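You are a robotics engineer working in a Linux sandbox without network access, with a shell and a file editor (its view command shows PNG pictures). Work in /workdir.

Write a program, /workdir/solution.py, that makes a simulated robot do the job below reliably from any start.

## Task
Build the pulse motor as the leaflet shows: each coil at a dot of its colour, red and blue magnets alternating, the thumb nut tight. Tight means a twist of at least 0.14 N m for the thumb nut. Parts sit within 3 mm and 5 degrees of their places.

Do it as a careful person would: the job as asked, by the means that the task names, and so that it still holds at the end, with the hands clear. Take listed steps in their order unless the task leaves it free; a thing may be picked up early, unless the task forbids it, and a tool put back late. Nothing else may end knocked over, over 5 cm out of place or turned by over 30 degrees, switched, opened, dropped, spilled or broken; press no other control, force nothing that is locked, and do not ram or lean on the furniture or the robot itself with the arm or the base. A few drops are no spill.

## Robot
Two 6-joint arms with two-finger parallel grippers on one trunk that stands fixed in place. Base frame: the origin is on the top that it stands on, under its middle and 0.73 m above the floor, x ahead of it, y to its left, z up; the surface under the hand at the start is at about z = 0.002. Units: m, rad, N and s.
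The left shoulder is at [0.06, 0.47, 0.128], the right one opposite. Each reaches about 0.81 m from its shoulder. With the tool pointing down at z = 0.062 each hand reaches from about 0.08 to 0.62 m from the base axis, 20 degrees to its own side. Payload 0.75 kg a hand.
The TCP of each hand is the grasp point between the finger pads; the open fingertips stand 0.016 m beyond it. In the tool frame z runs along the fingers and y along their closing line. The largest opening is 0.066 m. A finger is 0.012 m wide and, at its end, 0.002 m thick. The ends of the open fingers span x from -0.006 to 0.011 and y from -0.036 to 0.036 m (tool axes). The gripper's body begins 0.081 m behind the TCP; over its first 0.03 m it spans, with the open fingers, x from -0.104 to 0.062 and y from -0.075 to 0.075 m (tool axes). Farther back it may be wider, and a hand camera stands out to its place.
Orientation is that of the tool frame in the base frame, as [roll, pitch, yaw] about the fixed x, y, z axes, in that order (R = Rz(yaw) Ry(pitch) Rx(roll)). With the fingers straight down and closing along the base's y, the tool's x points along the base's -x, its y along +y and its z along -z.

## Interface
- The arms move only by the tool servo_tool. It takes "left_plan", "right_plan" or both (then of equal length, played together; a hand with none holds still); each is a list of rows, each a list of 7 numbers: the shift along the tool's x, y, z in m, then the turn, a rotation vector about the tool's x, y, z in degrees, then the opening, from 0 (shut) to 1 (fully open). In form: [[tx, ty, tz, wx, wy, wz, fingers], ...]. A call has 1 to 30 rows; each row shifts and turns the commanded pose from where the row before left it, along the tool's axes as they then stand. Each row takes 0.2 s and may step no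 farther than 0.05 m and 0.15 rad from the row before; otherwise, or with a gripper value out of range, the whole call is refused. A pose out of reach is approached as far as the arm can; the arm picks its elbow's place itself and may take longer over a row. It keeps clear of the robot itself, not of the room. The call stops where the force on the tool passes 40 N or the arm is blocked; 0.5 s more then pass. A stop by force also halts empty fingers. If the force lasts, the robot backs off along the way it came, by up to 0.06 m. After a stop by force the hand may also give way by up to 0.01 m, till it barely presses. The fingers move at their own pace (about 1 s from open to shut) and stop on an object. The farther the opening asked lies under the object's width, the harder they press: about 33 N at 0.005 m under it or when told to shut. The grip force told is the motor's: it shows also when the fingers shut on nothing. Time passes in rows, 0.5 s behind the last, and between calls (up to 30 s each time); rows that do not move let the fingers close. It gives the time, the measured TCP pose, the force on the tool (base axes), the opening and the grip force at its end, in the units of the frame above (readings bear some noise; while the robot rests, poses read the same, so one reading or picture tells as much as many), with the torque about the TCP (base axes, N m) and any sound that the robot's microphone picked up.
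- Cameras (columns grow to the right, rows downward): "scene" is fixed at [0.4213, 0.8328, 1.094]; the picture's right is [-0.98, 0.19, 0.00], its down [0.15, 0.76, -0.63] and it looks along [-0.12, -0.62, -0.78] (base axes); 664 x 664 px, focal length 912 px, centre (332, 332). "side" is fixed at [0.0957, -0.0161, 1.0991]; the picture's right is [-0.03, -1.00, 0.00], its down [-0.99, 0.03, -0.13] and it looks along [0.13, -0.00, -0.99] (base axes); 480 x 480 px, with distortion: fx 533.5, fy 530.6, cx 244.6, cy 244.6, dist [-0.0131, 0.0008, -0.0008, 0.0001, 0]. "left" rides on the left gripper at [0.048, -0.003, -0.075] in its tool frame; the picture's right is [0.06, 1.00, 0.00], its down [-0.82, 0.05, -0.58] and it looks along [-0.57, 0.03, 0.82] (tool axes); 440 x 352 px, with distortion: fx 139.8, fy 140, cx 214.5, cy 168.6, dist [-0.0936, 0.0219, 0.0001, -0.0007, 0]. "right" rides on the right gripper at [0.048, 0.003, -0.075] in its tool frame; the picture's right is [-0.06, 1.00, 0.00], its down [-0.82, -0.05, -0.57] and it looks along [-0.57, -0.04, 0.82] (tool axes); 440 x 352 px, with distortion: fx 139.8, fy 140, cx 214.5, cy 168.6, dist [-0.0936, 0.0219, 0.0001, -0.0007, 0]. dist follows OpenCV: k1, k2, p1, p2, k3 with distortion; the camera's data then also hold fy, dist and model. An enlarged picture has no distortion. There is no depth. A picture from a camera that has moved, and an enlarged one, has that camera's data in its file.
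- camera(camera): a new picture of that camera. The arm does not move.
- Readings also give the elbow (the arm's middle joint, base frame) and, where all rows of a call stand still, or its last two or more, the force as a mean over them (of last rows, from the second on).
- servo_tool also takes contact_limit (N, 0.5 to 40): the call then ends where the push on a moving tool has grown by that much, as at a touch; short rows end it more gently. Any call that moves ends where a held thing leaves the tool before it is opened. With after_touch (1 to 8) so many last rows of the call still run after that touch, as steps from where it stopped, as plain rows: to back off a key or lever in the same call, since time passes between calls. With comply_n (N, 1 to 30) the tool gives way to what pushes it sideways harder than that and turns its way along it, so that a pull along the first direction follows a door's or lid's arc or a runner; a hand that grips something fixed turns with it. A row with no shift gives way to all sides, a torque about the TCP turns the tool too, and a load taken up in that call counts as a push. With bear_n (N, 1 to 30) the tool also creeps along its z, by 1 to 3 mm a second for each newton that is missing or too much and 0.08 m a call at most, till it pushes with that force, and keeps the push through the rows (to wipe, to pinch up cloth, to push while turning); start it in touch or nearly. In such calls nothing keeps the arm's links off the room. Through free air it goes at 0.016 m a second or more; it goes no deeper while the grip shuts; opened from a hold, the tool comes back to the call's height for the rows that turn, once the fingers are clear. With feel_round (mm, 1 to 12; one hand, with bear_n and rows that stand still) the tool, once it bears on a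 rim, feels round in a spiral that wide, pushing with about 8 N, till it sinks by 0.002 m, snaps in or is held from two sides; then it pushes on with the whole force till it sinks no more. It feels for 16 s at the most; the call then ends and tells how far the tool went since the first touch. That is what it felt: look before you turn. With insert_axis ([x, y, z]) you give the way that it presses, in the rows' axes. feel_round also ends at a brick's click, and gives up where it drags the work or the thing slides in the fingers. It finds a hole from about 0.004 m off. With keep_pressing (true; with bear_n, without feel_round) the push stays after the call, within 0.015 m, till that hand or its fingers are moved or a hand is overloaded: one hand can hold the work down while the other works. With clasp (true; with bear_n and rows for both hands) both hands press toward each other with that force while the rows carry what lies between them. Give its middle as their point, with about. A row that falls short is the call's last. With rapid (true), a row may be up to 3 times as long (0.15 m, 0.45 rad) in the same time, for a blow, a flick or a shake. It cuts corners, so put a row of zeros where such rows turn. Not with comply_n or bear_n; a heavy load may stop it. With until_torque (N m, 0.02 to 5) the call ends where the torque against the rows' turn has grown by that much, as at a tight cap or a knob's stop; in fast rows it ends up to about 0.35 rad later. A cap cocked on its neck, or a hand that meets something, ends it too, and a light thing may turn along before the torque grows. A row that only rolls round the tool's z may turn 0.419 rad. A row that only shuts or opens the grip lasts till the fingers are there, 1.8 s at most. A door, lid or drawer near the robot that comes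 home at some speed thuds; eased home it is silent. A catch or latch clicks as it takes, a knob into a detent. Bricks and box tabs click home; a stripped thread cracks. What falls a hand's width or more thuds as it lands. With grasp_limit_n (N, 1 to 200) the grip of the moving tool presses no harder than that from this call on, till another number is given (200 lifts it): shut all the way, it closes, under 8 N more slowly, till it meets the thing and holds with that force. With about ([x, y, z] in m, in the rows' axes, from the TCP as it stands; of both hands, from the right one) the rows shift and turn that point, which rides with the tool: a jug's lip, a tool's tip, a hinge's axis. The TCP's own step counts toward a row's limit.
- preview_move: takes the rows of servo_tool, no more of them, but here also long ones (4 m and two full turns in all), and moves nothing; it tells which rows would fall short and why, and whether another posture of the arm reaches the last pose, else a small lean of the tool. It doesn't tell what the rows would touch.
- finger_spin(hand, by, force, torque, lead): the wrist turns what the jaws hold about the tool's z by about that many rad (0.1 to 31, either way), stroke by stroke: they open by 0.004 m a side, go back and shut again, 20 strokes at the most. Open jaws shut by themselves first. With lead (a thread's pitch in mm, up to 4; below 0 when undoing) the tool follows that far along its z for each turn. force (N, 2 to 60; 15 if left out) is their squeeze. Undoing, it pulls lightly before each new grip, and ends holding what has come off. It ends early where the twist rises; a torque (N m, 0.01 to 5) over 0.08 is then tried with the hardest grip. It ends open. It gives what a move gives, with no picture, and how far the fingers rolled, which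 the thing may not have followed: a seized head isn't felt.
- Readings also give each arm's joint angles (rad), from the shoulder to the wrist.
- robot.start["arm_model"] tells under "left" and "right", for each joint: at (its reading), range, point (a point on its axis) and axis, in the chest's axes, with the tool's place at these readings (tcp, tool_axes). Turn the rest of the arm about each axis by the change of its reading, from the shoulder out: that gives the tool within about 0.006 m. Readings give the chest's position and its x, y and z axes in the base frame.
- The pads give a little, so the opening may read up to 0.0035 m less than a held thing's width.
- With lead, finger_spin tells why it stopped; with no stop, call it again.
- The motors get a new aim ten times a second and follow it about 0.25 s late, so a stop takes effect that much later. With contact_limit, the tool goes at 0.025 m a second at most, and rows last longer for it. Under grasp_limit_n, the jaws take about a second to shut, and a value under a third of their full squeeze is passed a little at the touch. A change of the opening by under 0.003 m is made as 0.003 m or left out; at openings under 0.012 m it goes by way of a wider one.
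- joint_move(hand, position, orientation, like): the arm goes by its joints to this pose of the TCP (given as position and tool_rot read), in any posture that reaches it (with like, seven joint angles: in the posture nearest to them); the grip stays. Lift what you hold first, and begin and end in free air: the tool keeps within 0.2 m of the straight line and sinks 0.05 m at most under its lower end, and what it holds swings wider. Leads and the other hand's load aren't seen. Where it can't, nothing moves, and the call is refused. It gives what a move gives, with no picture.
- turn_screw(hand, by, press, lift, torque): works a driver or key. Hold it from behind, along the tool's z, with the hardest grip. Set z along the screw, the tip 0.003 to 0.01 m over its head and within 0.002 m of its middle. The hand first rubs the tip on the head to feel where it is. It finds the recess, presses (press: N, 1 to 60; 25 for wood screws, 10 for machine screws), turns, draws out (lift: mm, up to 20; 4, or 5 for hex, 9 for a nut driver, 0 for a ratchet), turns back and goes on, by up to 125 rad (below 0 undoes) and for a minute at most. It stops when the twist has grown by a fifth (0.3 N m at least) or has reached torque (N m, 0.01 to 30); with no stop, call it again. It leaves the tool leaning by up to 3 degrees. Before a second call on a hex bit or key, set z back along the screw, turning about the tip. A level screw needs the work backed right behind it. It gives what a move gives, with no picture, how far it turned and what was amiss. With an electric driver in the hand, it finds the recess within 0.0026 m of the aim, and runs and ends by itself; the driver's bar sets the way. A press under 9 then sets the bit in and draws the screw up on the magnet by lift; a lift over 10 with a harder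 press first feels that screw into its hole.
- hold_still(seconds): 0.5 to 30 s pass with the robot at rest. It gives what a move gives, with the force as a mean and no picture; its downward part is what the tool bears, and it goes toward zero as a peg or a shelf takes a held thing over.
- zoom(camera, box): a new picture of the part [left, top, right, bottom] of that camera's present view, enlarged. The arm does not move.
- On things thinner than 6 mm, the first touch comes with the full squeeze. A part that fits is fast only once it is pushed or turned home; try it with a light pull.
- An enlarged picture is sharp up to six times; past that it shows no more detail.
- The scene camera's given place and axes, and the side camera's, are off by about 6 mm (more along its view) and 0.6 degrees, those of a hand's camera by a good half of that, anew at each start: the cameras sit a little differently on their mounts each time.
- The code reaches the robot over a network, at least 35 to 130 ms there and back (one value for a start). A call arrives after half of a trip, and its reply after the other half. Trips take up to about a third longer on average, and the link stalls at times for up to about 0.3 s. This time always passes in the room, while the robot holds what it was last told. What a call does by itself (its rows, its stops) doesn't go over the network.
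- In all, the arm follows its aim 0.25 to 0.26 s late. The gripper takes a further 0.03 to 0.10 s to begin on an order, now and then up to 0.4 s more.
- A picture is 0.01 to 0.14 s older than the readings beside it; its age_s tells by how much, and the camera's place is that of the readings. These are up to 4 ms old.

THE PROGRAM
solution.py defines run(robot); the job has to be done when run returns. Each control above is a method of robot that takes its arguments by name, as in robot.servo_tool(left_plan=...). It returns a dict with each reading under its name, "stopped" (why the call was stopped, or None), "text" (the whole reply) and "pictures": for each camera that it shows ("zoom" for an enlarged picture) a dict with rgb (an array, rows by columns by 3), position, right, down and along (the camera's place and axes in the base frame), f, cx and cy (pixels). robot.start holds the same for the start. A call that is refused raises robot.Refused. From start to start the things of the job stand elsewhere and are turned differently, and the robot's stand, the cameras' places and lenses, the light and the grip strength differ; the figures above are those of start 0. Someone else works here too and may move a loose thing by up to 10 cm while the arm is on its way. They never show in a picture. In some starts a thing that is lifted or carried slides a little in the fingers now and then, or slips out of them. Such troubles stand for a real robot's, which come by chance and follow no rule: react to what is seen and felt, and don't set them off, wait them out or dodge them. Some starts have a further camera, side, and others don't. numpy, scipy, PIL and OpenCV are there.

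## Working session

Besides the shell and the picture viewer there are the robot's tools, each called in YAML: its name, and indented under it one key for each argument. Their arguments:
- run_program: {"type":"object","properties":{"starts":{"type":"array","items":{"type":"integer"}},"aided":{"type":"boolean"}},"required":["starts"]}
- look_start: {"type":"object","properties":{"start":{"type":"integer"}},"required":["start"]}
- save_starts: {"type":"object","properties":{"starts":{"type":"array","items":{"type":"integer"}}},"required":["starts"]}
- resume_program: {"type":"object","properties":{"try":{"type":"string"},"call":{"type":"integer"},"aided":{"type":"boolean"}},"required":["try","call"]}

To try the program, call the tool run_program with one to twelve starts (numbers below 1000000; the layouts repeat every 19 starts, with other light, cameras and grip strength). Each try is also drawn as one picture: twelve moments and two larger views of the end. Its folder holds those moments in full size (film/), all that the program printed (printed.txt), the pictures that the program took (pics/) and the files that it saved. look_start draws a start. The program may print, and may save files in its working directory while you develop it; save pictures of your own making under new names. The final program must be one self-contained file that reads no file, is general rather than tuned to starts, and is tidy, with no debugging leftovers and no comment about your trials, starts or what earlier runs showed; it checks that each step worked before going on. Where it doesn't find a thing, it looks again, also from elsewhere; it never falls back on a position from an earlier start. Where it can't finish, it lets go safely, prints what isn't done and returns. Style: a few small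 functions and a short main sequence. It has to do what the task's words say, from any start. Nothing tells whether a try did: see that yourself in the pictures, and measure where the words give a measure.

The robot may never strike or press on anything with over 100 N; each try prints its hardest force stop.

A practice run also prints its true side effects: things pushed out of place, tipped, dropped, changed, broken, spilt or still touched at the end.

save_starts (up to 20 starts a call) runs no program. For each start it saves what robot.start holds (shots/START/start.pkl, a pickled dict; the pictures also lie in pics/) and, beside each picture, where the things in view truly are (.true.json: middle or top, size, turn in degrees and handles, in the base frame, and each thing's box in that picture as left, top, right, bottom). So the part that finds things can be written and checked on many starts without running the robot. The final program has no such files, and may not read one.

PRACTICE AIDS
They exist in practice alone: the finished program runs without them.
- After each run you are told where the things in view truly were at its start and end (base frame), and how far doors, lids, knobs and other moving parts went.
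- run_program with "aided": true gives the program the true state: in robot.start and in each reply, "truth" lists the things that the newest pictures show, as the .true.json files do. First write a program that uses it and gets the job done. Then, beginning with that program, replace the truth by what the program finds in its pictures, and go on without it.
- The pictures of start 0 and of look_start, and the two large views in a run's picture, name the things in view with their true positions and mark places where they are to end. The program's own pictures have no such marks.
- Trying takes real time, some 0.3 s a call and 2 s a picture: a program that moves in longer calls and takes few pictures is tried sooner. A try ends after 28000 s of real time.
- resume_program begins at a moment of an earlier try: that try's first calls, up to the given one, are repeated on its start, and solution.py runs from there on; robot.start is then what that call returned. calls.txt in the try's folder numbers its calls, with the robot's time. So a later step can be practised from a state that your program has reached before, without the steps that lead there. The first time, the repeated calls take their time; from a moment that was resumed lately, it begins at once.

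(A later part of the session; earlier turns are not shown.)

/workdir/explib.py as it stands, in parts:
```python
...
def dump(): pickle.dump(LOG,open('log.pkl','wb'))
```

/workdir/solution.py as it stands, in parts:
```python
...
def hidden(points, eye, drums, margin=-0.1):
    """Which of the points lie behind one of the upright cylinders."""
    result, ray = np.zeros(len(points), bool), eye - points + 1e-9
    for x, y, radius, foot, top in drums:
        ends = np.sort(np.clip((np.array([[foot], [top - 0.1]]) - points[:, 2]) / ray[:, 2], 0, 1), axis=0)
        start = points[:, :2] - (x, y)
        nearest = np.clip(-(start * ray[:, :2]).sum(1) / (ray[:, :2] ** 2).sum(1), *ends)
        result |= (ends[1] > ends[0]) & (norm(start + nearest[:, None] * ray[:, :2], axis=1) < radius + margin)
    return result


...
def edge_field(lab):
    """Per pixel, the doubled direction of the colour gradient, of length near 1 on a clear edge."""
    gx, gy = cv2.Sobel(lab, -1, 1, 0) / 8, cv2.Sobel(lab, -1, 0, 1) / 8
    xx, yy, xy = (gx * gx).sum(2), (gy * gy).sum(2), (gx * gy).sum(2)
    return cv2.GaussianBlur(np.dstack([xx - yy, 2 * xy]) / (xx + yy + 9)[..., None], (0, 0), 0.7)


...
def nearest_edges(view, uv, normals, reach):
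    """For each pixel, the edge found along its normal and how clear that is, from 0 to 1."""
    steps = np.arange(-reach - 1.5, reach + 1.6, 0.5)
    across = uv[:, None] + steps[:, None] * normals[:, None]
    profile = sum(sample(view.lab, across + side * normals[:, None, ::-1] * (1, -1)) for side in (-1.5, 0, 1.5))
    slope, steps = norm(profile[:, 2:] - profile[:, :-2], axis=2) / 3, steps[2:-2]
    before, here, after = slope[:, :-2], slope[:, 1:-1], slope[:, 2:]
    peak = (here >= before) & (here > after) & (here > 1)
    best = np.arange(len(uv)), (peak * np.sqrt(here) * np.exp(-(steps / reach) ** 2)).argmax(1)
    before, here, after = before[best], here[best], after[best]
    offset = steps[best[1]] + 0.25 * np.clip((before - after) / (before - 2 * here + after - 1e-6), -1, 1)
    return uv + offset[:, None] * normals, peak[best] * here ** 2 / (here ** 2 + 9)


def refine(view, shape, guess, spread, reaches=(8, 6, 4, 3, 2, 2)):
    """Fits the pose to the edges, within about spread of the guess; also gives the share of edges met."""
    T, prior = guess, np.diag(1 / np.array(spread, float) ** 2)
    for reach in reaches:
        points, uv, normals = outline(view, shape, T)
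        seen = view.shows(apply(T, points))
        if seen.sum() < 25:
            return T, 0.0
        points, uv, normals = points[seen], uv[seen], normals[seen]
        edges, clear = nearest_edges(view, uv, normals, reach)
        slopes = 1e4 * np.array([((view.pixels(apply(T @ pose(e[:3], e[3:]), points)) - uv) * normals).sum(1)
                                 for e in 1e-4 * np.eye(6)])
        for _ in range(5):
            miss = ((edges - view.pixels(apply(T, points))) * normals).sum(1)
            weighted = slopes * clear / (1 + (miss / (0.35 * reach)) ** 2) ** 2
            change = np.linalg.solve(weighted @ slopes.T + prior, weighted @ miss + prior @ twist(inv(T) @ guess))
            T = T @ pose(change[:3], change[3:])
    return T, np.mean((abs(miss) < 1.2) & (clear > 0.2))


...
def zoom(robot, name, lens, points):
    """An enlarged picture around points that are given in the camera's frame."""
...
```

```bash
cd /workdir && cat > src/a_geom.py <<'EOF'
"""Builds the pulse motor. Lengths are in mm, angles in rad, poses are 4 x 4 matrices."""
from dataclasses import dataclass, field, replace

import cv2
import numpy as np
from numpy.linalg import inv, norm
from scipy.optimize import least_squares
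from scipy.spatial.transform import Rotation


class Trouble(Exception):
    """A step did not work out."""


# ---------------------------------------------------------------- poses

def pose(shift=(0, 0, 0), turn=(0, 0, 0)):
    T = np.eye(4)
    T[:3, :3], T[:3, 3] = cv2.Rodrigues(np.array(turn, float))[0], shift
    return T


def twist(T):
    """The shift and the rotation vector of a pose."""
    return np.r_[T[:3, 3], Rotation.from_matrix(T[:3, :3]).as_rotvec()]


def up(height):
    return pose((0, 0, height))


def about_y(angle):
    return pose(turn=(0, angle, 0))


def about_z(angle):
    return pose(turn=(0, 0, angle))


def apply(T, points):
    return np.asarray(points, float) @ T[:3, :3].T + T[:3, 3]


def tilt(T):
    return np.arccos(np.clip(T[2, 2], -1, 1))


def level(T):
    """The upright pose at the same place and with the same heading."""
    return pose(T[:3, 3], (0, 0, np.arctan2(T[1, 0] - T[0, 1], T[0, 0] + T[1, 1])))


def circle(count):
    angles = np.arange(count) * 2 * np.pi / count
    return np.c_[np.cos(angles), np.sin(angles)]


def around(T, radius, foot, top):
    """Points on an upright cylinder about a pose."""
    return apply(T, [(x, y, z) for x, y in radius * circle(16) for z in (foot, top)])
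EOF
cat > src/b_parts.py <<'EOF'


# ---------------------------------------------------------------- the kit

COLOURS = {  # lowest and highest hue, saturation and brightness
    "red": ((-20, 0.22, 0.2), (16, 1, 1)), "orange": ((10, 0.3, 0.35), (42, 1, 1)),
    "brass": ((20, 0.2, 0.2), (64, 1, 1)), "yellow": ((39, 0.22, 0.4), (70, 1, 1)),
    "green": ((95, 0.2, 0.2), (158, 1, 1)), "blue": ((204, 0.25, 0.12), (255, 1, 1)),
    "purple": ((258, 0.13, 0.15), (330, 1, 1)), "white": ((-30, 0, 0.55), (330, 0.24, 1)),
    "grey": ((-30, 0, 0.15), (330, 0.3, 1))}


@dataclass(eq=False)
class Shape:
    """A kind of thing, in a frame of its own at the middle of its foot."""
    name: str
    rings: list                                 # level circular edges: x, y, radius, z
    drums: list                                 # solid upright cylinders: x, y, radius, foot, top
    marks: list                                 # coloured spots: x, y, z, colour
    lines: list = field(default_factory=list)   # straight edges
    repeat: float = 0                           # the turn after which it looks the same; 0 if round
    grip: tuple = None                          # its width between the fingers, and their tips' height

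    @property
    def radius(self):
        return max(np.hypot(x, y) + radius for x, y, radius, _, _ in self.drums)

    @property
    def height(self):
        return max(drum[-1] for drum in self.drums)

    def distance(self, points):
        x, y, z = np.moveaxis(points, -1, 0)
        return np.min([np.maximum(np.hypot(x - a, y - b) - radius, np.maximum(foot - z, z - top))
                       for a, b, radius, foot, top in self.drums], axis=0)

    def joined(self, other, place):
        """This shape with another one standing on it."""
        x, y, z = place
        return replace(self, rings=self.rings + [np.add(ring, (x, y, 0, z)) for ring in other.rings],
                       drums=self.drums + [np.add(drum, (x, y, 0, z, z)) for drum in other.drums])


class Board(Shape):
    """The leaflet: its foot edge runs along y, and it leans back along x."""

    def distance(self, points):
        x, y, z = np.moveaxis(points, -1, 0)
        return np.max([0.5 * z - 0.866 * x, abs(y) - 210, z - 265], axis=0) - 10


def at(centres, *items):
    return [(*centre, *item) for centre in centres for item in items]


def round_part(name, colour, rings, drums, tips):
    radius, _, top = drums[0]
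    marks = at(0.75 * radius * circle(8), (top, colour)) + at(radius * circle(12), (0.55 * top, colour))
    return Shape(name, at(AXIS, *rings), at(AXIS, *drums), marks, grip=(2 * radius, tips))


AXIS, PEGS, DOTS, CUPS = [(0, 0)], 48 * circle(6), 71.5 * circle(6), 48 * circle(4)
DOT_COLOURS = ["yellow", "green", "white"] * 2
PLATE, PEG_TOP, SHAFT_TOP, CUP_FLOOR, CUP_TOP = 16, 38, 89, 3, 12

BASE = Shape("base",
             at(AXIS, (77.8, PLATE), (78.9, 14.8), (3, SHAFT_TOP)) + at(DOTS, (5.2, PLATE))
             + at(PEGS, (5.05, 36), (3.4, PEG_TOP)),
             at(AXIS, (78.9, 2, 14.8), (4.2, PLATE, 86), (3, 86, SHAFT_TOP)) + at(PEGS, (5.05, PLATE, 36)),
             [(*dot, PLATE, colour) for dot, colour in zip(DOTS, DOT_COLOURS)], repeat=np.pi)
ROTOR = Shape("rotor",
              at(AXIS, (4.4, 28), (11.1, 28), (15, 27.5), (59, 6.8), (64, 6.4)) + at(CUPS, (10.4, 10.9), (13.8, 11.5)),
              at(AXIS, (15, 6.4, 27.5), (64, 0, 6.4)) + at(CUPS, (13.8, 6.4, 10.9)),
              at(13 * circle(8), (28, "grey")), repeat=np.pi / 2, grip=(30, 11))
SPACER = round_part("spacer", "brass", [(4.4, 26), (9, 25.5), (9, 0.5), (4.4, 0)], [(9, 0.5, 25.5)], 9)
COLLAR = round_part("collar", "orange", [(4.4, 10), (11, 9.5), (11, 0.5), (4.4, 0)], [(11, 0.5, 9.5)], 2)
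NUT = round_part("thumb nut", "purple", [(4.3, 18), (13.5, 17.5), (13.5, 5.5)], [(13.5, 5.5, 17.5), (8, 0, 5.5)], 5)
COILS = {colour: round_part(colour + " coil", colour, [(5.4, 22), (17, 22), (17, 19.5), (17, 2.5), (17, 0), (5.4, 0)],
                            [(17, 19.5, 22), (17, 0, 2.5), (16.3, 2.5, 19.5)], 6) for colour in DOT_COLOURS}
MAGNETS = {colour: round_part(colour + " magnet", colour, [(9, 24), (10, 23), (10, 1)], [(10, 1, 23)], 12)
           for colour in ("red", "blue")}
LEAFLET = Board("leaflet", [], [], [(2, y, 4, "white") for y in range(-200, 201, 25)],
                [[(0, y, 0), (0, y + 30, 0)] for y in range(-210, 210, 30)]
                + [[(0.577 * z, y, z), (0.577 * (z + 30), y, z + 30)] for y in (-210, 210) for z in range(0, 240, 30)])
STANDS = Shape("robot", [], [(0, 0, 55, 0, 110), (-25, 0, 35, 0, 200), (-60, 0, 40, 0, 500),
                             (60, 470, 105, 0, 25), (60, -470, 105, 0, 25), (60, 470, 65, 0, 160),
                             (60, -470, 65, 0, 160)], [])


@dataclass(eq=False)
class Thing:
    shape: Shape
    pose: np.ndarray
EOF
cat > src/c_vision.py <<'EOF'


# ---------------------------------------------------------------- measuring shapes in pictures

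class View:
    """An undistorted picture with its camera's pose. Screens are the point sets of things that block it."""

    def __init__(self, picture, camera, screens=()):
        self.camera, self.f = camera, picture["f"]
        self.centre = np.float32([picture["cx"], picture["cy"]]) - 0.5
        rgb = cv2.GaussianBlur(np.float32(picture["rgb"] / 255), (0, 0), 0.8)
        self.lab, self.hsv = cv2.cvtColor(rgb, cv2.COLOR_RGB2Lab), cv2.cvtColor(rgb, cv2.COLOR_RGB2HSV)
        self.hsv[..., 0] = (self.hsv[..., 0] + 30) % 360 - 30
        self.open = np.pad(np.ones(np.subtract(rgb.shape[:2], 6), np.float32), 3)
        for points in screens:
            cv2.fillConvexPoly(self.open, cv2.convexHull(np.int32(self.pixels(points))), 0)

    def pixels(self, points, shifts=None):
        """Where points show; with shifts, once for each shift of them."""
        local = apply(inv(self.camera), points)
        if shifts is not None:
            local = np.float32(local) + np.float32(shifts @ self.camera[:3, :3])[:, None]
        return local[..., :2] * (self.f / np.maximum(local[..., 2:], 1)) + self.centre

    def has(self, colour):
        low, high = COLOURS[colour]
        return self.open * ((self.hsv >= low) & (self.hsv <= np.add(high, 1e-3))).all(2)


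def sample(image, uv, border=cv2.BORDER_CONSTANT):
    return cv2.remap(image, np.float32(uv), None, cv2.INTER_LINEAR, borderMode=border)


def hidden(points, eye, drums):
    """Which of the points lie behind one of the upright cylinders."""
    result, ray = np.zeros(len(points), bool), eye - points + 1e-9
    for x, y, radius, foot, top in drums:
        ends = np.sort(np.clip((np.array([[foot + 0.1], [top - 0.1]]) - points[:, 2]) / ray[:, 2], 0, 1), axis=0)
        start = points[:, :2] - (x, y)
        nearest = np.clip(-(start * ray[:, :2]).sum(1) / (ray[:, :2] ** 2).sum(1), *ends)
        result |= (ends[1] > ends[0]) & (norm(start + nearest[:, None] * ray[:, :2], axis=1) < radius - 0.1)
    return result


def outline(view, shape, T, step=1.5):
    """The edge points of a shape at pose T that face the camera: in its own frame, as pixels, and their normals."""
    eye, lines, pieces = apply(inv(T), view.camera[:3, 3]), list(shape.lines), []
    for x, y, radius, z in shape.rings:
        c, s = circle(int(18 * radius ** 0.5 / step)).T
        pieces.append(np.c_[x + radius * c, y + radius * s, z + 0 * c, -s, c, 0 * c])
    for x, y, radius, foot, top in shape.drums:
        distance = np.hypot(eye[0] - x, eye[1] - y)
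        for side in (1, -1) if distance > 1.5 * radius and top - foot > 4 else ():
            angle = np.arctan2(eye[1] - y, eye[0] - x) + side * np.arccos(radius / distance)
            lines.append([(x + radius * np.cos(angle), y + radius * np.sin(angle), z) for z in (foot, top)])
    for a, b in np.array(lines, float):
        along = np.linspace(a, b, 2 + int(3 * norm(b - a) ** 0.5 / step))[1:-1]
        pieces.append(np.c_[along, 0 * along + (b - a) / norm(b - a)])
    points, tangents = np.hsplit(np.vstack(pieces), 2)
    seen = ~hidden(points, eye, shape.drums)
    points, tangents = points[seen], tangents[seen]
    uv = view.pixels(apply(T, points))
    ahead = view.pixels(apply(T, points + 0.01 * tangents)) - uv
    return points, uv, ahead[:, ::-1] * (-1, 1) / (norm(ahead, axis=1, keepdims=True) + 1e-12)


def edge_field(lab):
    """Per pixel, the doubled direction of the colour gradient, of length near 1 on a clear edge."""
    gx, gy = cv2.Sobel(lab, -1, 1, 0) / 8, cv2.Sobel(lab, -1, 0, 1) / 8
    xx, yy, xy = (gx * gx).sum(2), (gy * gy).sum(2), (gx * gy).sum(2)
    return cv2.GaussianBlur(np.dstack([xx - yy, 2 * xy]) / (xx + yy + 9)[..., None], (0, 0), 0.7)


def colour_share(view, shape, T, shifts, tints):
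    """For each shift of the shape, the share of its visible marks that show their colour."""
    spots = np.array([mark[:3] for mark in shape.marks], float)
    facing = np.flatnonzero(~hidden(spots, apply(inv(T), view.camera[:3, 3]), shape.drums))
    uv = view.pixels(apply(T, spots), shifts)
    right, seen = np.zeros((2, len(shifts), 1))
    for i in facing:
        right += sample(tints[shape.marks[i][3]], uv[:, i:i + 1])
        seen += sample(view.open, uv[:, i:i + 1])
    return (right / np.maximum(seen, 3))[:, 0]


def search(view, shape, guesses, span):
    """Shifts the guesses about level; gives the places where colours and edges suit the shape, the best first."""
    step = min(0.5 + span / 40, max(1.5, span / 85))
    scale = np.clip(1.3 * norm(view.camera[:3, 3] - guesses[0][:3, 3]) / (view.f * step), 0.1, 1)
    edges = edge_field(cv2.resize(view.lab, None, fx=scale, fy=scale, interpolation=cv2.INTER_AREA))
    tints = {colour: view.has(colour) for colour in {mark[3] for mark in shape.marks}}
    grid, hits = np.mgrid[-span:span:step, -span:span:step, 0:1].reshape(3, -1).T, []
    for T in guesses:
        share = colour_share(view, shape, T, grid, tints)
        shifts, share = grid[share > 0.35], share[share > 0.35]
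        if len(shifts):
            points, _, normals = outline(view, shape, T, 2.5)
            uv = view.pixels(apply(T, points), shifts)
            seen, doubled = sample(view.open, uv), np.c_[normals[:, 0] ** 2 - normals[:, 1] ** 2, 2 * normals.prod(1)]
            met = np.einsum("spk,pk,sp->s", sample(edges, (uv + 0.5) * scale - 0.5), np.float32(doubled), seen)
            scores = met / np.maximum(seen.sum(1), 0.6 * len(points)) * (0.5 + 0.5 * share)
            while len(scores) and scores.max() > 0.1:
                best = shifts[scores.argmax()]
                hits.append((scores.max(), pose(best) @ T))
                apart = (norm(shifts - best, axis=1) > 8) & (scores > 0.1)
                shifts, scores = shifts[apart], scores[apart]
    return [T for _, T in sorted(hits, key=lambda hit: -hit[0])]


def nearest_edges(view, uv, normals, reach):
    """For each pixel, the edge found along its normal and how clear that is, from 0 to 1."""
    steps = np.arange(-reach - 1.5, reach + 1.6, 0.5)
    across, along = uv[:, None] + steps[:, None] * normals[:, None], normals[:, None, ::-1] * (1, -1)
    profile = sum(sample(view.lab, across + side * along, cv2.BORDER_REPLICATE) for side in (-1.5, 0, 1.5))
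    slope, steps = norm(profile[:, 2:] - profile[:, :-2], axis=2) / 3, steps[2:-2]
    before, here, after = slope[:, :-2], slope[:, 1:-1], slope[:, 2:]
    peak = (here >= before) & (here > after) & (here > 1)
    best = np.arange(len(uv)), (peak * np.sqrt(here) * np.exp(-(steps / reach) ** 2)).argmax(1)
    before, here, after = before[best], here[best], after[best]
    offset = steps[best[1]] + 0.25 * np.clip((before - after) / (before - 2 * here + after - 1e-6), -1, 1)
    return uv + offset[:, None] * normals, peak[best] * here ** 2 / (here ** 2 + 9)


def refine(view, shape, guess, spread, reaches=(8, 6, 4, 3, 2, 2)):
    """Fits the pose to the edges, within about spread of the guess; also gives the share of edges met."""
    T, prior = guess, np.diag(1 / np.array(spread, float) ** 2)
    for reach in reaches:
        points, uv, normals = outline(view, shape, T)
        seen = sample(view.open, uv[None])[0] > 0.9
        if seen.sum() < max(25, 0.2 * len(seen)):
            return T, 0.0
        points, uv, normals = points[seen], uv[seen], normals[seen]
        edges, clear = nearest_edges(view, uv, normals, reach)
        slopes = 1e4 * np.array([((view.pixels(apply(T @ pose(e[:3], e[3:]), points)) - uv) * normals).sum(1)
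                                 for e in 1e-4 * np.eye(6)])
        for _ in range(5):
            miss = ((edges - view.pixels(apply(T, points))) * normals).sum(1)
            weighted = slopes * clear / (1 + (miss / (0.35 * reach)) ** 2) ** 2
            change = np.linalg.solve(weighted @ slopes.T + prior, weighted @ miss + prior @ twist(inv(T) @ guess))
            T = T @ pose(change[:3], change[3:])
    return T, np.mean((abs(miss) < 1.2) & (clear > 0.2))
EOF
cat > src/d_arm.py <<'EOF'


# ---------------------------------------------------------------- one arm

JOINTS, FINE_JOINTS, FULL_OPENING = [0, 1, 3, 4, 5, 6], [1, 2, 3], 66
PAD = (2.5, 0, 8)
FINGER = np.array([(-81, 28, 42), (-46, 28, 38), (-34, 21, 21), (16, 6, 3)])  # z, half width, thickness
PALM = np.vstack([np.mgrid[-35:36:14, -75:76:15, -111:-80:30].reshape(3, -1).T,
                  np.mgrid[-110:-49:20, -22:23:22, -130:-84:45].reshape(3, -1).T,
                  np.mgrid[38:63:8, -12:13:8, -64:-63].reshape(3, -1).T, around(up(0), 45, -240, -160)])


def finger(opening, side):
    """Points all over one finger, in the tool's frame."""
    z = np.arange(16, -81, -8)
    half, thick = np.interp(z, *FINGER.T[:2]), np.interp(z, *FINGER.T[::2])
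    return np.vstack([np.c_[PAD[0] + x * half, side * (opening / 2 + y * thick), z]
                      for x in np.linspace(-1, 1, 5) for y in (0, 0.5, 1)])


class Arm:
    """An arm with its camera. Its poses are the true ones: the joints' zero offsets are allowed for."""

    def __init__(self, robot, side):
        self.robot, self.side, self.sign = robot, side, 1 if side == "left" else -1
        model, self.lens = robot.start["arm_model"][side], robot.start["pictures"][side]
        shoulder, elbow, wrist = 1000 * np.array(model["point"])[[1, 3, 5]]
        self.shoulder = shoulder + 1000 * np.array(robot.start["chest position"])
        self.lengths = norm([elbow - shoulder, wrist - elbow, 1000 * np.array(model["tcp"]) - wrist], axis=1)
        self.crook = np.arccos((elbow - shoulder)[2] / self.lengths[0]) - model["at"][1]
        self.mirror = np.array([-self.sign, 1, 1, -self.sign, 1, -self.sign])
        self.low, self.high = np.array(model["range"])[JOINTS].T + [[0.1], [-0.1]]
        self.low[[1, 2, 4]] = -0.32, self.crook + 0.35, 0.3
        self.offsets, self.way = np.zeros(6), np.ones(6)
        self.opening, self.aim, self.load = FULL_OPENING, None, None
        self.read(robot.start)
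        axes = Rotation.from_matrix(np.transpose([self.lens[key] for key in ("right", "down", "along")]))
        self.mount = inv(self.tool()) @ pose(1000 * np.array(self.lens["position"]), axes.as_rotvec())
        self.drawn_mount = self.mount

    def read(self, reply):
        self.reply = reply
        self.joints = np.array(reply[self.side + "_joint angles"])[JOINTS]
        self.gap = 1000 * reply[self.side + "_finger_gap"]

    def forward(self, joints):
        a, (upper, fore, hand) = joints * self.mirror, self.lengths
        return (pose(self.shoulder) @ about_z(a[0]) @ about_y(a[1] + self.crook) @ up(upper)
                @ about_y(a[2] - self.crook) @ up(fore) @ about_z(a[3]) @ about_y(a[4]) @ about_z(a[5]) @ up(hand))

    def inverse(self, T):
        """The joint readings at which the tool is at T; beyond reach, those of the stretched arm."""
        upper, fore, hand = self.lengths
        x, y, z = T[:3, 3] - hand * T[:3, 2] - self.shoulder
        bend = np.arccos(np.clip((x * x + y * y + z * z - upper ** 2 - fore ** 2) / (2 * upper * fore), -1, 0.95))
        lean = np.arctan2(np.hypot(x, y), z) - np.arctan2(fore * np.sin(bend), upper + fore * np.cos(bend))
        W = about_y(-lean - bend) @ about_z(-np.arctan2(y, x)) @ T
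        return self.mirror * [np.arctan2(y, x), lean - self.crook, bend + self.crook, np.arctan2(W[1, 2], W[0, 2]),
                              tilt(W), np.arctan2(W[2, 1], -W[2, 0])] - self.offsets

    def tool(self, joints=None):
        return self.forward((self.joints if joints is None else joints) + self.offsets)

    def leeway(self, T):
        """How far from its limit the tightest joint is with the tool at T."""
        joints = self.inverse(T)
        return min(*(joints - self.low), *(self.high - joints))

    def lag(self, joints):
        """How far friction and weight leave each joint from its aim, by the way it last turned."""
        stretch = norm((self.tool(joints)[:3, 3] - self.shoulder)[:2])
        return np.where(self.way > 0, [-5, 5, 1.5, -4, -3, -9], [5, 0.07 * stretch, 16, 3, 2, 7]) / 1000

    def reset_aim(self):
        """Makes the commanded pose known, by an absolute move to where the arm is."""
        aim = self.forward(self.joints - self.lag(self.joints))
        self.read(self.robot.joint_move(hand=self.side, position=(aim[:3, 3] / 1000).tolist(),
                                        orientation=Rotation.from_matrix(aim[:3, :3]).as_euler("xyz").tolist(),
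                                        like=self.reply[self.side + "_joint angles"]))
        self.aim = aim

    def play(self, path):
        """Runs through a list of joint readings, one a row."""
        if self.aim is None:
            self.reset_aim()
        rows = []
        for before, joints in zip([self.joints] + path, path):
            self.way = np.where(abs(joints - before) > 0.001, np.sign(joints - before), self.way)
            rows += self.rows(self.forward(joints - self.lag(joints)))
        self.send(rows)

    def rows(self, aim):
        """The rows, mostly one, that take the commanded pose on to a new aim."""
        shift, turn = np.split(twist(inv(self.aim) @ aim), 2)
        self.aim, count = aim, 1 + int(max(norm(shift) / 48, norm(turn) / 0.145))
        return [np.r_[apply(pose(turn=-turn * i / count), shift) / 1000 / count, np.degrees(turn) / count,
                      self.opening / FULL_OPENING].tolist() for i in range(count)]

    def send(self, rows, **options):
        for first in range(0, len(rows), 30):
            self.read(self.robot.servo_tool(**{self.side + "_plan": rows[first:first + 30]}, **options))
            if self.reply["stopped"] or "out of reach" in self.reply["text"]:
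                self.aim = None
                raise Trouble(f"the {self.side} arm stopped: {self.reply['stopped'] or 'out of reach'}")

    def line(self, corners, step=35):
        """Joint readings along straight ways from pose to pose, as near as the joints' limits allow."""
        path = [self.joints]
        for goal in corners:
            first, last = path[-1], np.clip(self.inverse(goal), self.low, self.high)
            start, goal = self.tool(first), self.tool(last)
            count = int(1 + max(norm(goal[:3, 3] - start[:3, 3]) / step, abs(last - first).max() / 0.13))
            for share in np.arange(1, count + 1) / count:
                between = first + share * (last - first)
                T = self.tool(between)
                T[:3, 3] = start[:3, 3] + share * (goal[:3, 3] - start[:3, 3])
                joints = between + (self.inverse(T) - between + np.pi) % (2 * np.pi) - np.pi
                path.append(np.clip(joints, self.low, self.high))
            path.append(last)
        return path[1:]

    def move(self, goal, step=35):
        self.play(self.line([goal], step))

    def nudge(self, point, goal):
        """Shifts a point of the tool to a nearby goal, by the three joints that move most finely."""
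        here = apply(self.tool(), point)
        slopes = [apply(self.tool(self.joints + 1e-4 * e), point) - here for e in np.eye(6)[FINE_JOINTS]]
        change, lag = np.zeros(6), self.lag(self.joints)
        change[FINE_JOINTS] = 1e-4 * np.linalg.solve(np.transpose(slopes), goal - here)
        self.way = np.where(abs(change) > 0.0015, np.sign(change), self.way)
        change = 0.8 * change * (change * self.way > 0) + 0.75 * (lag - self.lag(self.joints))
        self.send(self.rows(self.forward(self.inverse(self.aim) + self.offsets + change)))

    def settle(self, point, goal, aside, along):
        """Nudges till a point of the tool rests that near to the goal, level and in height."""
        for _ in range(12):
            miss = apply(self.tool(), point) - goal
            if norm(miss[:2]) < aside and abs(miss[2]) < along:
                return True
            self.nudge(point, goal + (0, 0, miss[2] * (abs(miss[2]) < along)))
        return False

    def fingers(self, opening):
        self.opening = min(opening, FULL_OPENING)
        self.send([[0, 0, 0, 0, 0, 0, self.opening / FULL_OPENING]])

    def body(self):
        """Points all over the hand and what it holds, in the tool's frame."""
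        load = [around(self.load.pose, self.load.shape.radius, 0, self.load.shape.height)] if self.load else []
        return np.vstack([PALM, finger(self.gap, 1), finger(self.gap, -1), *load])

    def look(self, points, past=None):
        """An enlarged picture, from the hand's camera, of the part of its view that holds the points."""
        camera, (k1, k2) = self.tool() @ self.mount, self.lens.get("dist", (0, 0))[:2]
        local, size = apply(inv(camera), points), np.array(self.lens["rgb"].shape[1::-1])
        flat = np.clip(local[:, :2] / np.maximum(local[:, 2:], 1), -1.8, 1.8)
        square = (flat ** 2).sum(1, keepdims=True)
        uv = self.lens["f"] * flat * (1 + k1 * square + k2 * square ** 2) + (self.lens["cx"], self.lens["cy"])
        low = np.clip(uv.min(0), 0, size - 30)
        box = np.r_[low, np.clip(uv.max(0), low + 30, size)].round().astype(int).tolist()
        screens = [points[points[:, 2] > -60] for points in (finger(self.gap, 1), finger(self.gap, -1))]
        screens += [around(past.pose @ pose((x, y, 0)), radius, foot, top)
                    for x, y, radius, foot, top in (past.shape.drums if past else ()) if radius < 40]
        picture = self.robot.zoom(camera=self.side, box=box)["pictures"]["zoom"]
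        return View(picture, camera, [apply(self.tool(), screen) for screen in screens])
EOF
python3 -c "
import pickle
st=pickle.load(open('shots/0/start.pkl','rb'));print(st['arm_model']['left']['range'],st['arm_model']['right']['range']);print({k:(v if k!='rgb' else v.shape) for k,v in st['pictures']['left'].items()})
for s in range(38):
    st=pickle.load(open(f'shots/{s}/start.pkl','rb'));p=st['pictures']['left'];print(s,p['rgb'].shape,p['f'],p['cx'],p['cy'],p.get('dist'),st['left_position'],st['right_position']) if s%5==0 else 0
"
```

```text
[[-3.05433, 3.05433], [-1.81514, 1.22173], [0.0, 0.0], [0.03491, 3.10669], [-3.05433, 3.05433], [-1.8326, 2.19911], [-3.05433, 3.05433]] [[-3.05433, 3.05433], [-1.81514, 1.22173], [0.0, 0.0], [0.03491, 3.10669], [-3.05433, 3.05433], [-1.8326, 2.19911], [-3.05433, 3.05433]]
{'position': array([0.2817, 0.1231, 0.3125]), 'right': array([-0.0551,  0.9983,  0.018 ]), 'down': array([0.8253, 0.0353, 0.5637]), 'along': array([ 0.5621,  0.0459, -0.8258]), 'f': 139.8, 'cx': 214.5, 'cy': 168.6, 'fy': 140.0, 'dist': array([-0.0936,  0.0219,  0.0001, -0.0007,  0.    ]), 'model': 'radial', 'age_s': 0.048, 'rgb': (352, 440, 3)}
0 (352, 440, 3) 139.8 214.5 168.6 [-0.0936  0.0219  0.0001 -0.0007  0.    ] [0.3288, 0.1282, 0.238] [0.3117, -0.1646, 0.2389]
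5 (352, 440, 3) 139.8 214.5 168.6 [-0.0936  0.0219  0.0001 -0.0007  0.    ] [0.3176, 0.1561, 0.2864] [0.3236, -0.1387, 0.2385]
10 (352, 440, 3) 139.8 214.5 168.6 [-0.0936  0.0219  0.0001 -0.0007  0.    ] [0.3379, 0.103, 0.2381] [0.3068, -0.1742, 0.2392]
15 (352, 440, 3) 139.8 214.5 168.6 [-0.0936  0.0219  0.0001 -0.0007  0.    ] [0.2875, 0.0095, 0.2375] [0.3793, -0.2837, 0.2392]
20 (352, 440, 3) 139.8 214.5 168.6 [-0.0936  0.0219  0.0001 -0.0007  0.    ] [0.3122, 0.1654, 0.2402] [0.315, -0.1615, 0.2898]
25 (352, 440, 3) 139.8 214.5 168.6 [-0.0936  0.0219  0.0001 -0.0007  0.    ] [0.317, 0.1564, 0.2389] [0.3298, -0.1245, 0.2754]
30 (352, 440, 3) 139.8 214.5 168.6 [-0.0936  0.0219  0.0001 -0.0007  0.    ] [0.2861, 0.0303, 0.2383] [0.3241, -0.3293, 0.2418]
35 (352, 440, 3) 139.8 214.5 168.6 [-0.0936  0.0219  0.0001 -0.0007  0.    ] [0.3293, 0.1278, 0.2388] [0.3235, -0.1403, 0.2389]
```

```bash
cd /workdir && cat > src/e_bench.py <<'EOF'


# ---------------------------------------------------------------- the bench: what stands where, and ways across it

CRUISE = 120
TURNS = np.arange(36) * np.pi / 18


def down(place, heading=0.0, lean=0.0):
    """A tool pose with the fingers down; a lean below 0 points them along the heading."""
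    return pose(place) @ about_z(heading) @ about_y(np.pi + lean)


class Bench:
    def __init__(self, robot):
        self.arms = [Arm(robot, side) for side in ("left", "right")]
        self.out = list(self.arms)
        self.fixed, self.loose, self.motor = [Thing(STANDS, pose())], [], []

    def clearance(self, points, skip=None):
        """For each set of points, how near it comes to the table or a thing."""
        gaps = points[..., 2] + 3
        for thing in self.fixed + self.loose + self.motor:
            if thing is not skip:
                gaps = np.minimum(gaps, thing.shape.distance(apply(inv(thing.pose), points)))
        return gaps.min(-1)

    def park(self, but=None):
        for arm in [arm for arm in self.out if arm is not but]:
            self.cross(arm, down((340, 430 * arm.sign, 150)))
        self.out = [but] if but else []

    def travel(self, arm, goal):
        self.park(but=arm)
        self.cross(arm, goal)

    def cross(self, arm, goal):
        """Goes up, across and down, drawing in toward the arm's own side where the straight way is not clear."""
        body, home, ways = arm.body(), np.array([270, 230 * arm.sign]), []
        ends = [up(max(0, CRUISE - apply(T, body)[:, 2].min())) @ T for T in (arm.tool(), goal)]
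        for share in (0, 0.3, 0.6, 1):
            drawn = [pose((*share * (home - T[:2, 3]), 0)) @ T for T in ends if share]
            path = arm.line([ends[0], *drawn, ends[1], goal])
            points = np.array([apply(arm.tool(joints), body) for joints in path])
            high = points[..., 2].min(1) > CRUISE - 30
            ways.append((min(self.clearance(points[high]), default=np.inf), path))
            if ways[-1][0] > 12:
                break
        arm.play(max(ways, key=lambda way: way[0])[1])

    def overlook(self, arm, spot, distance):
        """Brings the hand's camera over a spot, so that it sees it past the fingers."""
        poses = [down(spot, heading, lean) @ pose((distance / 13 - 48, 0, 75 - distance))
                 for lean in (0, -0.25, -0.5) for heading in TURNS[::2]]
        room = self.clearance(np.array([apply(T, arm.body()) for T in poses]))
        costs = [np.pi - tilt(T) + 0.15 * abs(arm.inverse(T) - arm.joints)[5] + 5 * max(0, 0.05 - arm.leeway(T))
                 + max(0, 20 - gap) for T, gap in zip(poses, room)]
        self.travel(arm, poses[np.argmin(costs)])

    def nearest_arm(self, spot):
        return min(self.arms, key=lambda arm: norm(arm.shoulder[:2] - spot[:2]))
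EOF
cat > src/f_find.py <<'EOF'


# ---------------------------------------------------------------- finding things

TILES = [np.array([x, y, 0]) for x in (80, 240, 400, 550) for y in range(-400, 401, 160)]


def measure(arm, shape, guesses, span, spread=(5, 5, 5, 0.1, 0.1, 0.1), least=0.55):
    """The pose of a shape near one of the guesses, from a close picture; None if it is not there."""
    view = arm.look(around(guesses[0], shape.radius + span + 3, -3, min(shape.height, 40) + 3), arm.load)
    spread = (*spread[:5], spread[5] if shape.repeat else 1e-4)
    reaches = (12, 12, 8) * (span > 20) + (8, 6, 4, 3, 2, 2)
    fits = [refine(view, shape, T, spread, reaches) for T in search(view, shape, guesses, span)[:3]]
    T, quality = max(fits, key=lambda fit: fit[1], default=(None, 0))
    return T if quality > least else None


def headings(shape, T, step=0.08):
    return [T @ about_z(angle) for angle in np.arange(0, shape.repeat or step, step)]


def spot(arm, view, shape, tile, known=()):
    """The poses of all upright things of a shape on a tile, each confirmed by a closer look."""
    found = []
    for guess in search(view, shape, headings(shape, pose(tile) @ up(1)), 90)[:4]:
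        new = all(norm(guess[:2, 3] - T[:2, 3]) > 15 for T in found + [thing.pose for thing in known])
        if new and refine(view, shape, guess, (3, 3, 8, 0.1, 0.1, 0.05), (3, 2, 2))[1] > 0.55:
            T = measure(arm, shape, [guess], 5)
            found += [] if T is None else [T]
    return found


def tiles_near(place):
    return sorted(TILES, key=lambda tile: norm(tile[:2] - place[:2]))


def view_tile(bench, tile, arm=None):
    arm = arm or bench.nearest_arm(tile)
    bench.overlook(arm, tile, 280)
    return arm, arm.look(around(pose(tile), 135, 0, 20), arm.load)


def survey(bench, wanted, tiles):
    """Looks over tile after tile and notes the loose parts there, till it has all the wanted ones."""
    for tile in tiles:
        shapes = [thing.shape for thing in bench.loose]
        missing = {shape for shape in wanted if shapes.count(shape) < wanted.count(shape)}
        if missing:
            arm, view = view_tile(bench, tile)
            for shape in missing:
                bench.loose += [Thing(shape, T) for T in spot(arm, view, shape, tile, bench.loose)]


def fit_arms(arms, sightings, guess):
    """Sets the joints' offsets and the cameras' mounts so that all sightings agree on the base's pose."""
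    scale = np.r_[[0.02, 0.01, 0.01, 0.05, 0.05, 0.05, 2.5, 2.5, 2.5, 0.006, 0.006, 0.006] * 2, 20, 20, 1, 0.003, 0.003, 0.1]

    def misses(unknowns):
        *each, base = np.split(unknowns * scale, [12, 24])
        for arm, x in zip(arms, each):
            arm.offsets, arm.mount = x[:6], arm.drawn_mount @ pose(x[6:9], x[9:])
        to_base = inv(guess @ pose(base[:3], base[3:]))
        errors = [twist(to_base @ arm.tool(joints) @ arm.mount @ seen) for arm, joints, seen in sightings]
        return np.r_[np.ravel(np.divide(errors, [0.3, 0.3, 0.3, 0.003, 0.003, 0.002])), unknowns]

    best = least_squares(misses, 0 * scale, loss="soft_l1", ftol=1e-4).x
    return guess @ pose(*np.split((best * scale)[24:], 2)), np.sqrt(np.mean(misses(best) ** 2))


def calibrate(bench, base):
    """Shows the base to both hand cameras from all sides; gives whether all sightings agree."""
    sightings, guess = [], level(base.pose)
    guess[2, 3] = 2
    for arm in bench.arms:
        x, y, _ = base.pose[:3, 3] - arm.shoulder
        frame = pose(guess[:3, 3]) @ about_z(np.arctan2(y, x))
        for back, height, heading, lean in ((120, 140, 2.7, 0), (100, 140, 2, 0), (50, 140, 1.1, 0), (10, 140, 0, 0),
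                                            (80, 135, 0, -0.5), (50, 140, -1.1, 0), (100, 140, -2.2, 0)):
            bench.travel(arm, frame @ down((-back, 0, height), heading, lean))
            guesses = [base.pose @ pose((0, 0, z), (0, 0, angle)) for z in (0, -7, 7) for angle in (0, -0.06, 0.06)]
            T = measure(arm, BASE, guesses, 30, (30, 30, 30, 1, 1, 1), 0.6)
            if T is not None:
                sightings.append((arm, arm.joints, inv(arm.tool() @ arm.mount) @ T))
                base.pose, misfit = fit_arms(bench.arms, sightings, guess)
        if sum(sighting[0] is arm for sighting in sightings) < 5 or misfit > 2:
            return False
    return True
EOF
cat > src/g_hands.py <<'EOF'


# ---------------------------------------------------------------- taking and placing parts

LEANS = [0, -0.2, 0.2, -0.4, 0.4, -0.6, 0.6, -0.75, 0.75, -0.9, 0.9]


@dataclass
class Seat:
    """Where a part belongs on its host, and how high above that it meets its peg, cup or shaft."""
    host: Thing
    place: tuple
    mouth: float

    @property
    def pose(self):
        return level(self.host.pose @ pose(self.place))


def hold(shape, lean):
    """The pose of a part in the tool's frame."""
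    return pose(PAD) @ about_y(np.pi - lean) @ up(-shape.grip[1] - 6 * abs(np.sin(lean)) - PAD[2] * np.cos(lean))


def best_turn(bench, arm, T, held, opening, rise, skip=None):
    """The cost and the pose of a part at T when it is turned about its axis as suits the hand best."""
    options = []
    for turned in (T @ about_z(angle) for angle in TURNS):
        tool = turned @ inv(held)
        leeway = min(arm.leeway(tool), arm.leeway(up(rise) @ tool))
        if leeway > 0:
            options.append((4 * max(0, 0.2 - leeway) + 0.05 * abs(arm.inverse(tool) - arm.joints)[5], turned, tool))
    if not options:
        return np.inf, T
    hand = np.vstack([PALM, finger(opening, 1), finger(opening, -1)])
    room = bench.clearance(np.array([apply(tool, hand) for _, _, tool in options]), skip)
    costs = [option[0] for option in options] + np.where(room > 1.5, 4 / np.clip(room, 1, 12), np.inf)
    return costs.min(), options[costs.argmin()][1]


def plan_move(bench, part, goal, rise):
    """The cheapest way to bring a part to a goal in one hand: cost, arm and hold."""
    best, width = (np.inf, None, None), part.shape.grip[0]
    for lean in LEANS:
        for arm in bench.arms:
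            cost, held = 3 * abs(lean) + 0.1 * (arm not in bench.out), hold(part.shape, lean)
            for T, opening, height in ((goal, width + 6, rise), (part.pose, width + 12, 35)):
                if cost < best[0]:
                    cost += best_turn(bench, arm, T, held, opening, height, part)[0]
            best = min(best, (cost, arm, held), key=lambda option: option[0])
    return best


def check_load(arm):
    """Measures how the part lies between the fingers."""
    shape, guess = arm.load.shape, arm.tool() @ arm.load.pose
    if arm.gap < shape.grip[0] - 6:
        raise Trouble(f"the {shape.name} is not in the hand")
    view = arm.look(around(guess, min(shape.radius, 22) + 6, -6, shape.height + 4))
    pad = apply(inv(arm.load.pose), PAD)
    guesses = [arm.tool() @ pose(PAD) @ pose((0, 0, slide), (0, swing, 0)) @ inv(pose(PAD)) @ arm.load.pose
               for slide in (0, -3, 3, 6) for swing in (0, -0.12, 0.12)]
    spread = (3, 3, 3, 0.1, 0.1, 0.1 if shape.repeat else 1e-4)
    fits = [refine(view, shape, T, spread, (12, 10, 8, 6, 4, 3, 2, 2)) for T in search(view, shape, guesses, 5)[:3]]
    T, quality = max(fits, key=lambda fit: fit[1], default=(None, 0))
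    print('  load', round(quality, 2), twist(inv(pose(PAD)) @ inv(arm.tool()) @ T @ inv(arm.load.pose) @ pose(PAD)) * [1, 1, 1, 57, 57, 57], arm.gap)
    if quality < 0.4:
        raise Trouble(f"the {shape.name} does not show in the hand")
    arm.load.pose = inv(arm.tool()) @ T


def take(bench, arm, part, held):
    opening = part.shape.grip[0] + 12
    _, turned = best_turn(bench, arm, part.pose, held, opening, 35, part)
    held = held @ inv(turned) @ part.pose
    arm.opening = opening
    bench.travel(arm, up(38 - part.shape.grip[1]) @ part.pose @ inv(held))
    T = measure(arm, part.shape, [part.pose], 9)
    if T is None:
        raise Trouble(f"the {part.shape.name} is not where it was")
    print('  seen', twist(inv(part.pose) @ T) * [1, 1, 1, 57, 57, 57], T[:3, 3])
    part.pose = level(T) if tilt(T) < 0.03 else T
    grasp = part.pose @ inv(held)
    arm.move(up(2) @ grasp, 8)
    arm.settle(PAD, apply(grasp, PAD), 1.0, 1.2)
    print('  at', apply(inv(grasp) @ arm.tool(), PAD) - PAD)
    arm.fingers(0)
    bench.loose.remove(part)
    arm.load = Thing(part.shape, held)
    arm.move(up(15) @ grasp, 8)
    check_load(arm)


def sink(arm, goal, depth):
    """Lowers the held part in small steps, upright over the goal; gives the height at which it stays."""
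    foot, behind = arm.load.pose[:3, 3], 0
    height = apply(inv(goal) @ arm.tool(), foot)[2]
    while height > depth and behind < 9:
        arm.nudge(foot, apply(goal, (0, 0, height - 2.5)))
        before, height = height, apply(inv(goal) @ arm.tool(), foot)[2]
        behind = max(0, behind + 2 - (before - height))
        print('   sink', apply(arm.tool(), foot) - goal[:3, 3], arm.reply[arm.side + '_wrist_force'])
    return height


def insert(arm, goal, mouth):
    foot, grasp = arm.load.pose[:3, 3], goal @ inv(arm.load.pose)
    arm.move(up(mouth + 6) @ grasp, 4)
    arm.settle(foot, apply(goal, (0, 0, mouth + 4)), 0.7, 2.5)
    print('   settled', apply(arm.tool(), foot) - goal[:3, 3])
    if sink(arm, goal, mouth - 6) > mouth - 5:
        return False
    if mouth > 12:
        arm.move(up(4) @ grasp, 5)
    return sink(arm, goal, -5) < 2


def sight(bench, arm, host):
    bench.overlook(arm, host.pose[:3, 3], 235 - host.pose[2, 3])
    T = measure(arm, host.shape, [host.pose @ about_z(a) for a in (0, -.08, .08, -.16, .16)], 10, least=0.4)
    if T is None:
        raise Trouble('base not seen')
    print('  host', twist(inv(host.pose) @ T) * [1, 1, 1, 57, 57, 57], T[:3, 3], np.degrees(tilt(T)))
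    host.pose = T


def fit(bench, shape, seat, release=True):
    plans = [(*plan_move(bench, part, seat.pose, seat.mouth + 12), part) for part in bench.loose if part.shape is shape]
    cost, arm, held, part = min(plans, key=lambda plan: plan[0])
    print(shape.name, cost, arm.side, np.degrees(tilt(held)))
    take(bench, arm, part, held)
    for attempt in range(3):
        sight(bench, arm, seat.host)
        cost, goal = best_turn(bench, arm, seat.pose, arm.load.pose, shape.grip[0] + 6, seat.mouth + 12)
        bench.travel(arm, up(seat.mouth + 14) @ goal @ inv(arm.load.pose))
        check_load(arm)
        if insert(arm, goal, seat.mouth) or not release:
            break
        print('  FAILED')
    if release:
        T = arm.tool() @ arm.load.pose
        arm.fingers(shape.grip[0] + 6)
        arm.load = None
        arm.move(up(35) @ arm.tool(), 12)
        T = measure(arm, shape, [T], 4, least=0.3)
        print('  placed', None if T is None else (apply(inv(seat.pose), T[:3, 3]), np.degrees(tilt(T))))
        if shape is ROTOR:
            bench.motor.append(Thing(ROTOR, T))
        else:
            seat.host.shape = seat.host.shape.joined(shape, seat.place)
    return arm
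EOF
cat > hooks.py <<'EOF'

# ======== development hooks
import pickle, time, traceback, io
from PIL import Image
np.set_printoptions(precision=2, suppress=True, linewidth=200)
LOG = []
_View = View.__init__
def _vinit(self, picture, camera, screens=()):
    _View(self, picture, camera, screens)
    b = io.BytesIO(); Image.fromarray(picture['rgb']).save(b, 'PNG', compress_level=3)
    self.entry = dict(png=b.getvalue(), f=picture['f'], cx=picture['cx'], cy=picture['cy'], camera=camera, screens=screens, fits=[])
    self.number = len(LOG); LOG.append(self.entry)
View.__init__ = _vinit
_refine = refine
def refine(view, shape, guess, spread, reaches=(8, 6, 4, 3, 2, 2)):
    T, q = _refine(view, shape, guess, spread, reaches)
    view.entry['fits'].append((dict(vars(shape)), guess, T, q))
    return T, q
_measure = measure
def measure(arm, shape, *a, **k):
    T = _measure(arm, shape, *a, **k)
    print('   [pic %d %s q %s]' % (len(LOG) - 1, shape.name, [round(float(f[3]), 2) for f in LOG[-1]['fits']]))
    return T
class Spy:
    def __init__(s, robot): s._r = robot; s.n = 0; s.last = robot.start; s.real = 0
    def __getattr__(s, name):
        f = getattr(s._r, name)
        if name in ('start', 'Refused'): return f
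        def g(**k):
            t = time.time(); r = f(**k); s.n += 1; s.real += time.time() - t
            if 't' in r: s.last = r
            if r.get('truth'): s.truth = r['truth']
            text = [l for l in r['text'].split('\n') if not l.startswith(('left_', 'right_', 'chest', 't:'))]
            if name not in ('zoom',) and (r['stopped'] or name == 'finger_spin' or 'sound' in r['text'].lower() or 'hear' in r['text'].lower()): print('   <%d %s %s>' % (s.n, name, ' | '.join(text)[:600]))
            return r
        return g
def dev_run(robot, main):
    spy = Spy(robot); t = time.time()
    try: main(spy)
    except Exception: print(traceback.format_exc())
    finally:
        print('calls', spy.n, 'pics', len(LOG), 'sim t', spy.last.get('t'), 'real', round(time.time() - t), 'in calls', round(spy.real))
        pickle.dump(LOG, open('log.pkl', 'wb'))
EOF
cat > t_fit.py <<'EOF'

def save_state(bench, robot, name):
    print('STATE', name, robot.n)
    A = [{k: (v if k != 'load' or v is None else (v.shape.name, v.pose)) for k, v in vars(a).items() if k != 'robot'} for a in bench.arms]
    f = lambda L: [(dict(vars(t.shape)), t.pose) for t in L]
    pickle.dump((A, f(bench.fixed), f(bench.loose), f(bench.motor), [a.side for a in bench.out]), open(name + '.pkl', 'wb'))
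def main(robot):
    bench = Bench(robot)
    import json, glob
    tr = list({(t['name'], tuple(t['centre'])): t for t in robot.start['truth']}.values())
    N = {'stator base': BASE, 'brass spacer': SPACER, 'magnet rotor': ROTOR, 'thrust collar': COLLAR, 'thumb nut': NUT, **{c + ' stator coil': s for c, s in COILS.items()}, **{c + ' magnet plug': s for c, s in MAGNETS.items()}}
    P = lambda t: pose((t['centre'][0] * 1000, t['centre'][1] * 1000, t['foot_top_z'][0] * 1000), (0, 0, np.radians(t['yaw'])))
    for t in tr:
        if t['name'] == 'leaflet': bench.fixed.append(Thing(LEAFLET, P(t) @ about_z(np.pi / 2) @ pose((-96, 0, 0))))
        elif t['name'] in N: (bench.motor if N[t['name']] is BASE else bench.loose).append(Thing(N[t['name']], P(t)))
    if len(bench.fixed) < 2: bench.fixed.append(Thing(LEAFLET, pose((520, 10, 0))))
    base = bench.motor[0]
    print(calibrate(bench, base), base.pose[:3, 3], [(np.degrees(a.offsets), a.mount[:3, 3]) for a in bench.arms], robot.n)
    save_state(bench, robot, 's0')
    fit(bench, SPACER, Seat(base, (0, 0, PLATE), 73))
    for peg, colour in zip(PEGS, DOT_COLOURS):
        fit(bench, COILS[colour], Seat(base, (*peg, PLATE), 22))
    save_state(bench, robot, 's1')
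    fit(bench, ROTOR, Seat(base, (0, 0, 42), 47))
    rotor = bench.motor[1]
    for cup, colour in zip(CUPS, ['red', 'blue'] * 2):
        fit(bench, MAGNETS[colour], Seat(rotor, (*cup, CUP_FLOOR), 9))
    fit(bench, COLLAR, Seat(rotor, (0, 0, 28), 19))
    save_state(bench, robot, 's2')
    arm = fit(bench, NUT, Seat(rotor, (0, 0, 38), 9), False)
    save_state(bench, robot, 's3')
def run(robot): dev_run(robot, main)
EOF
cat src/[a-g]_*.py hooks.py t_fit.py > solution.py && python3 -c "import solution"
```

```text
(no output)
```

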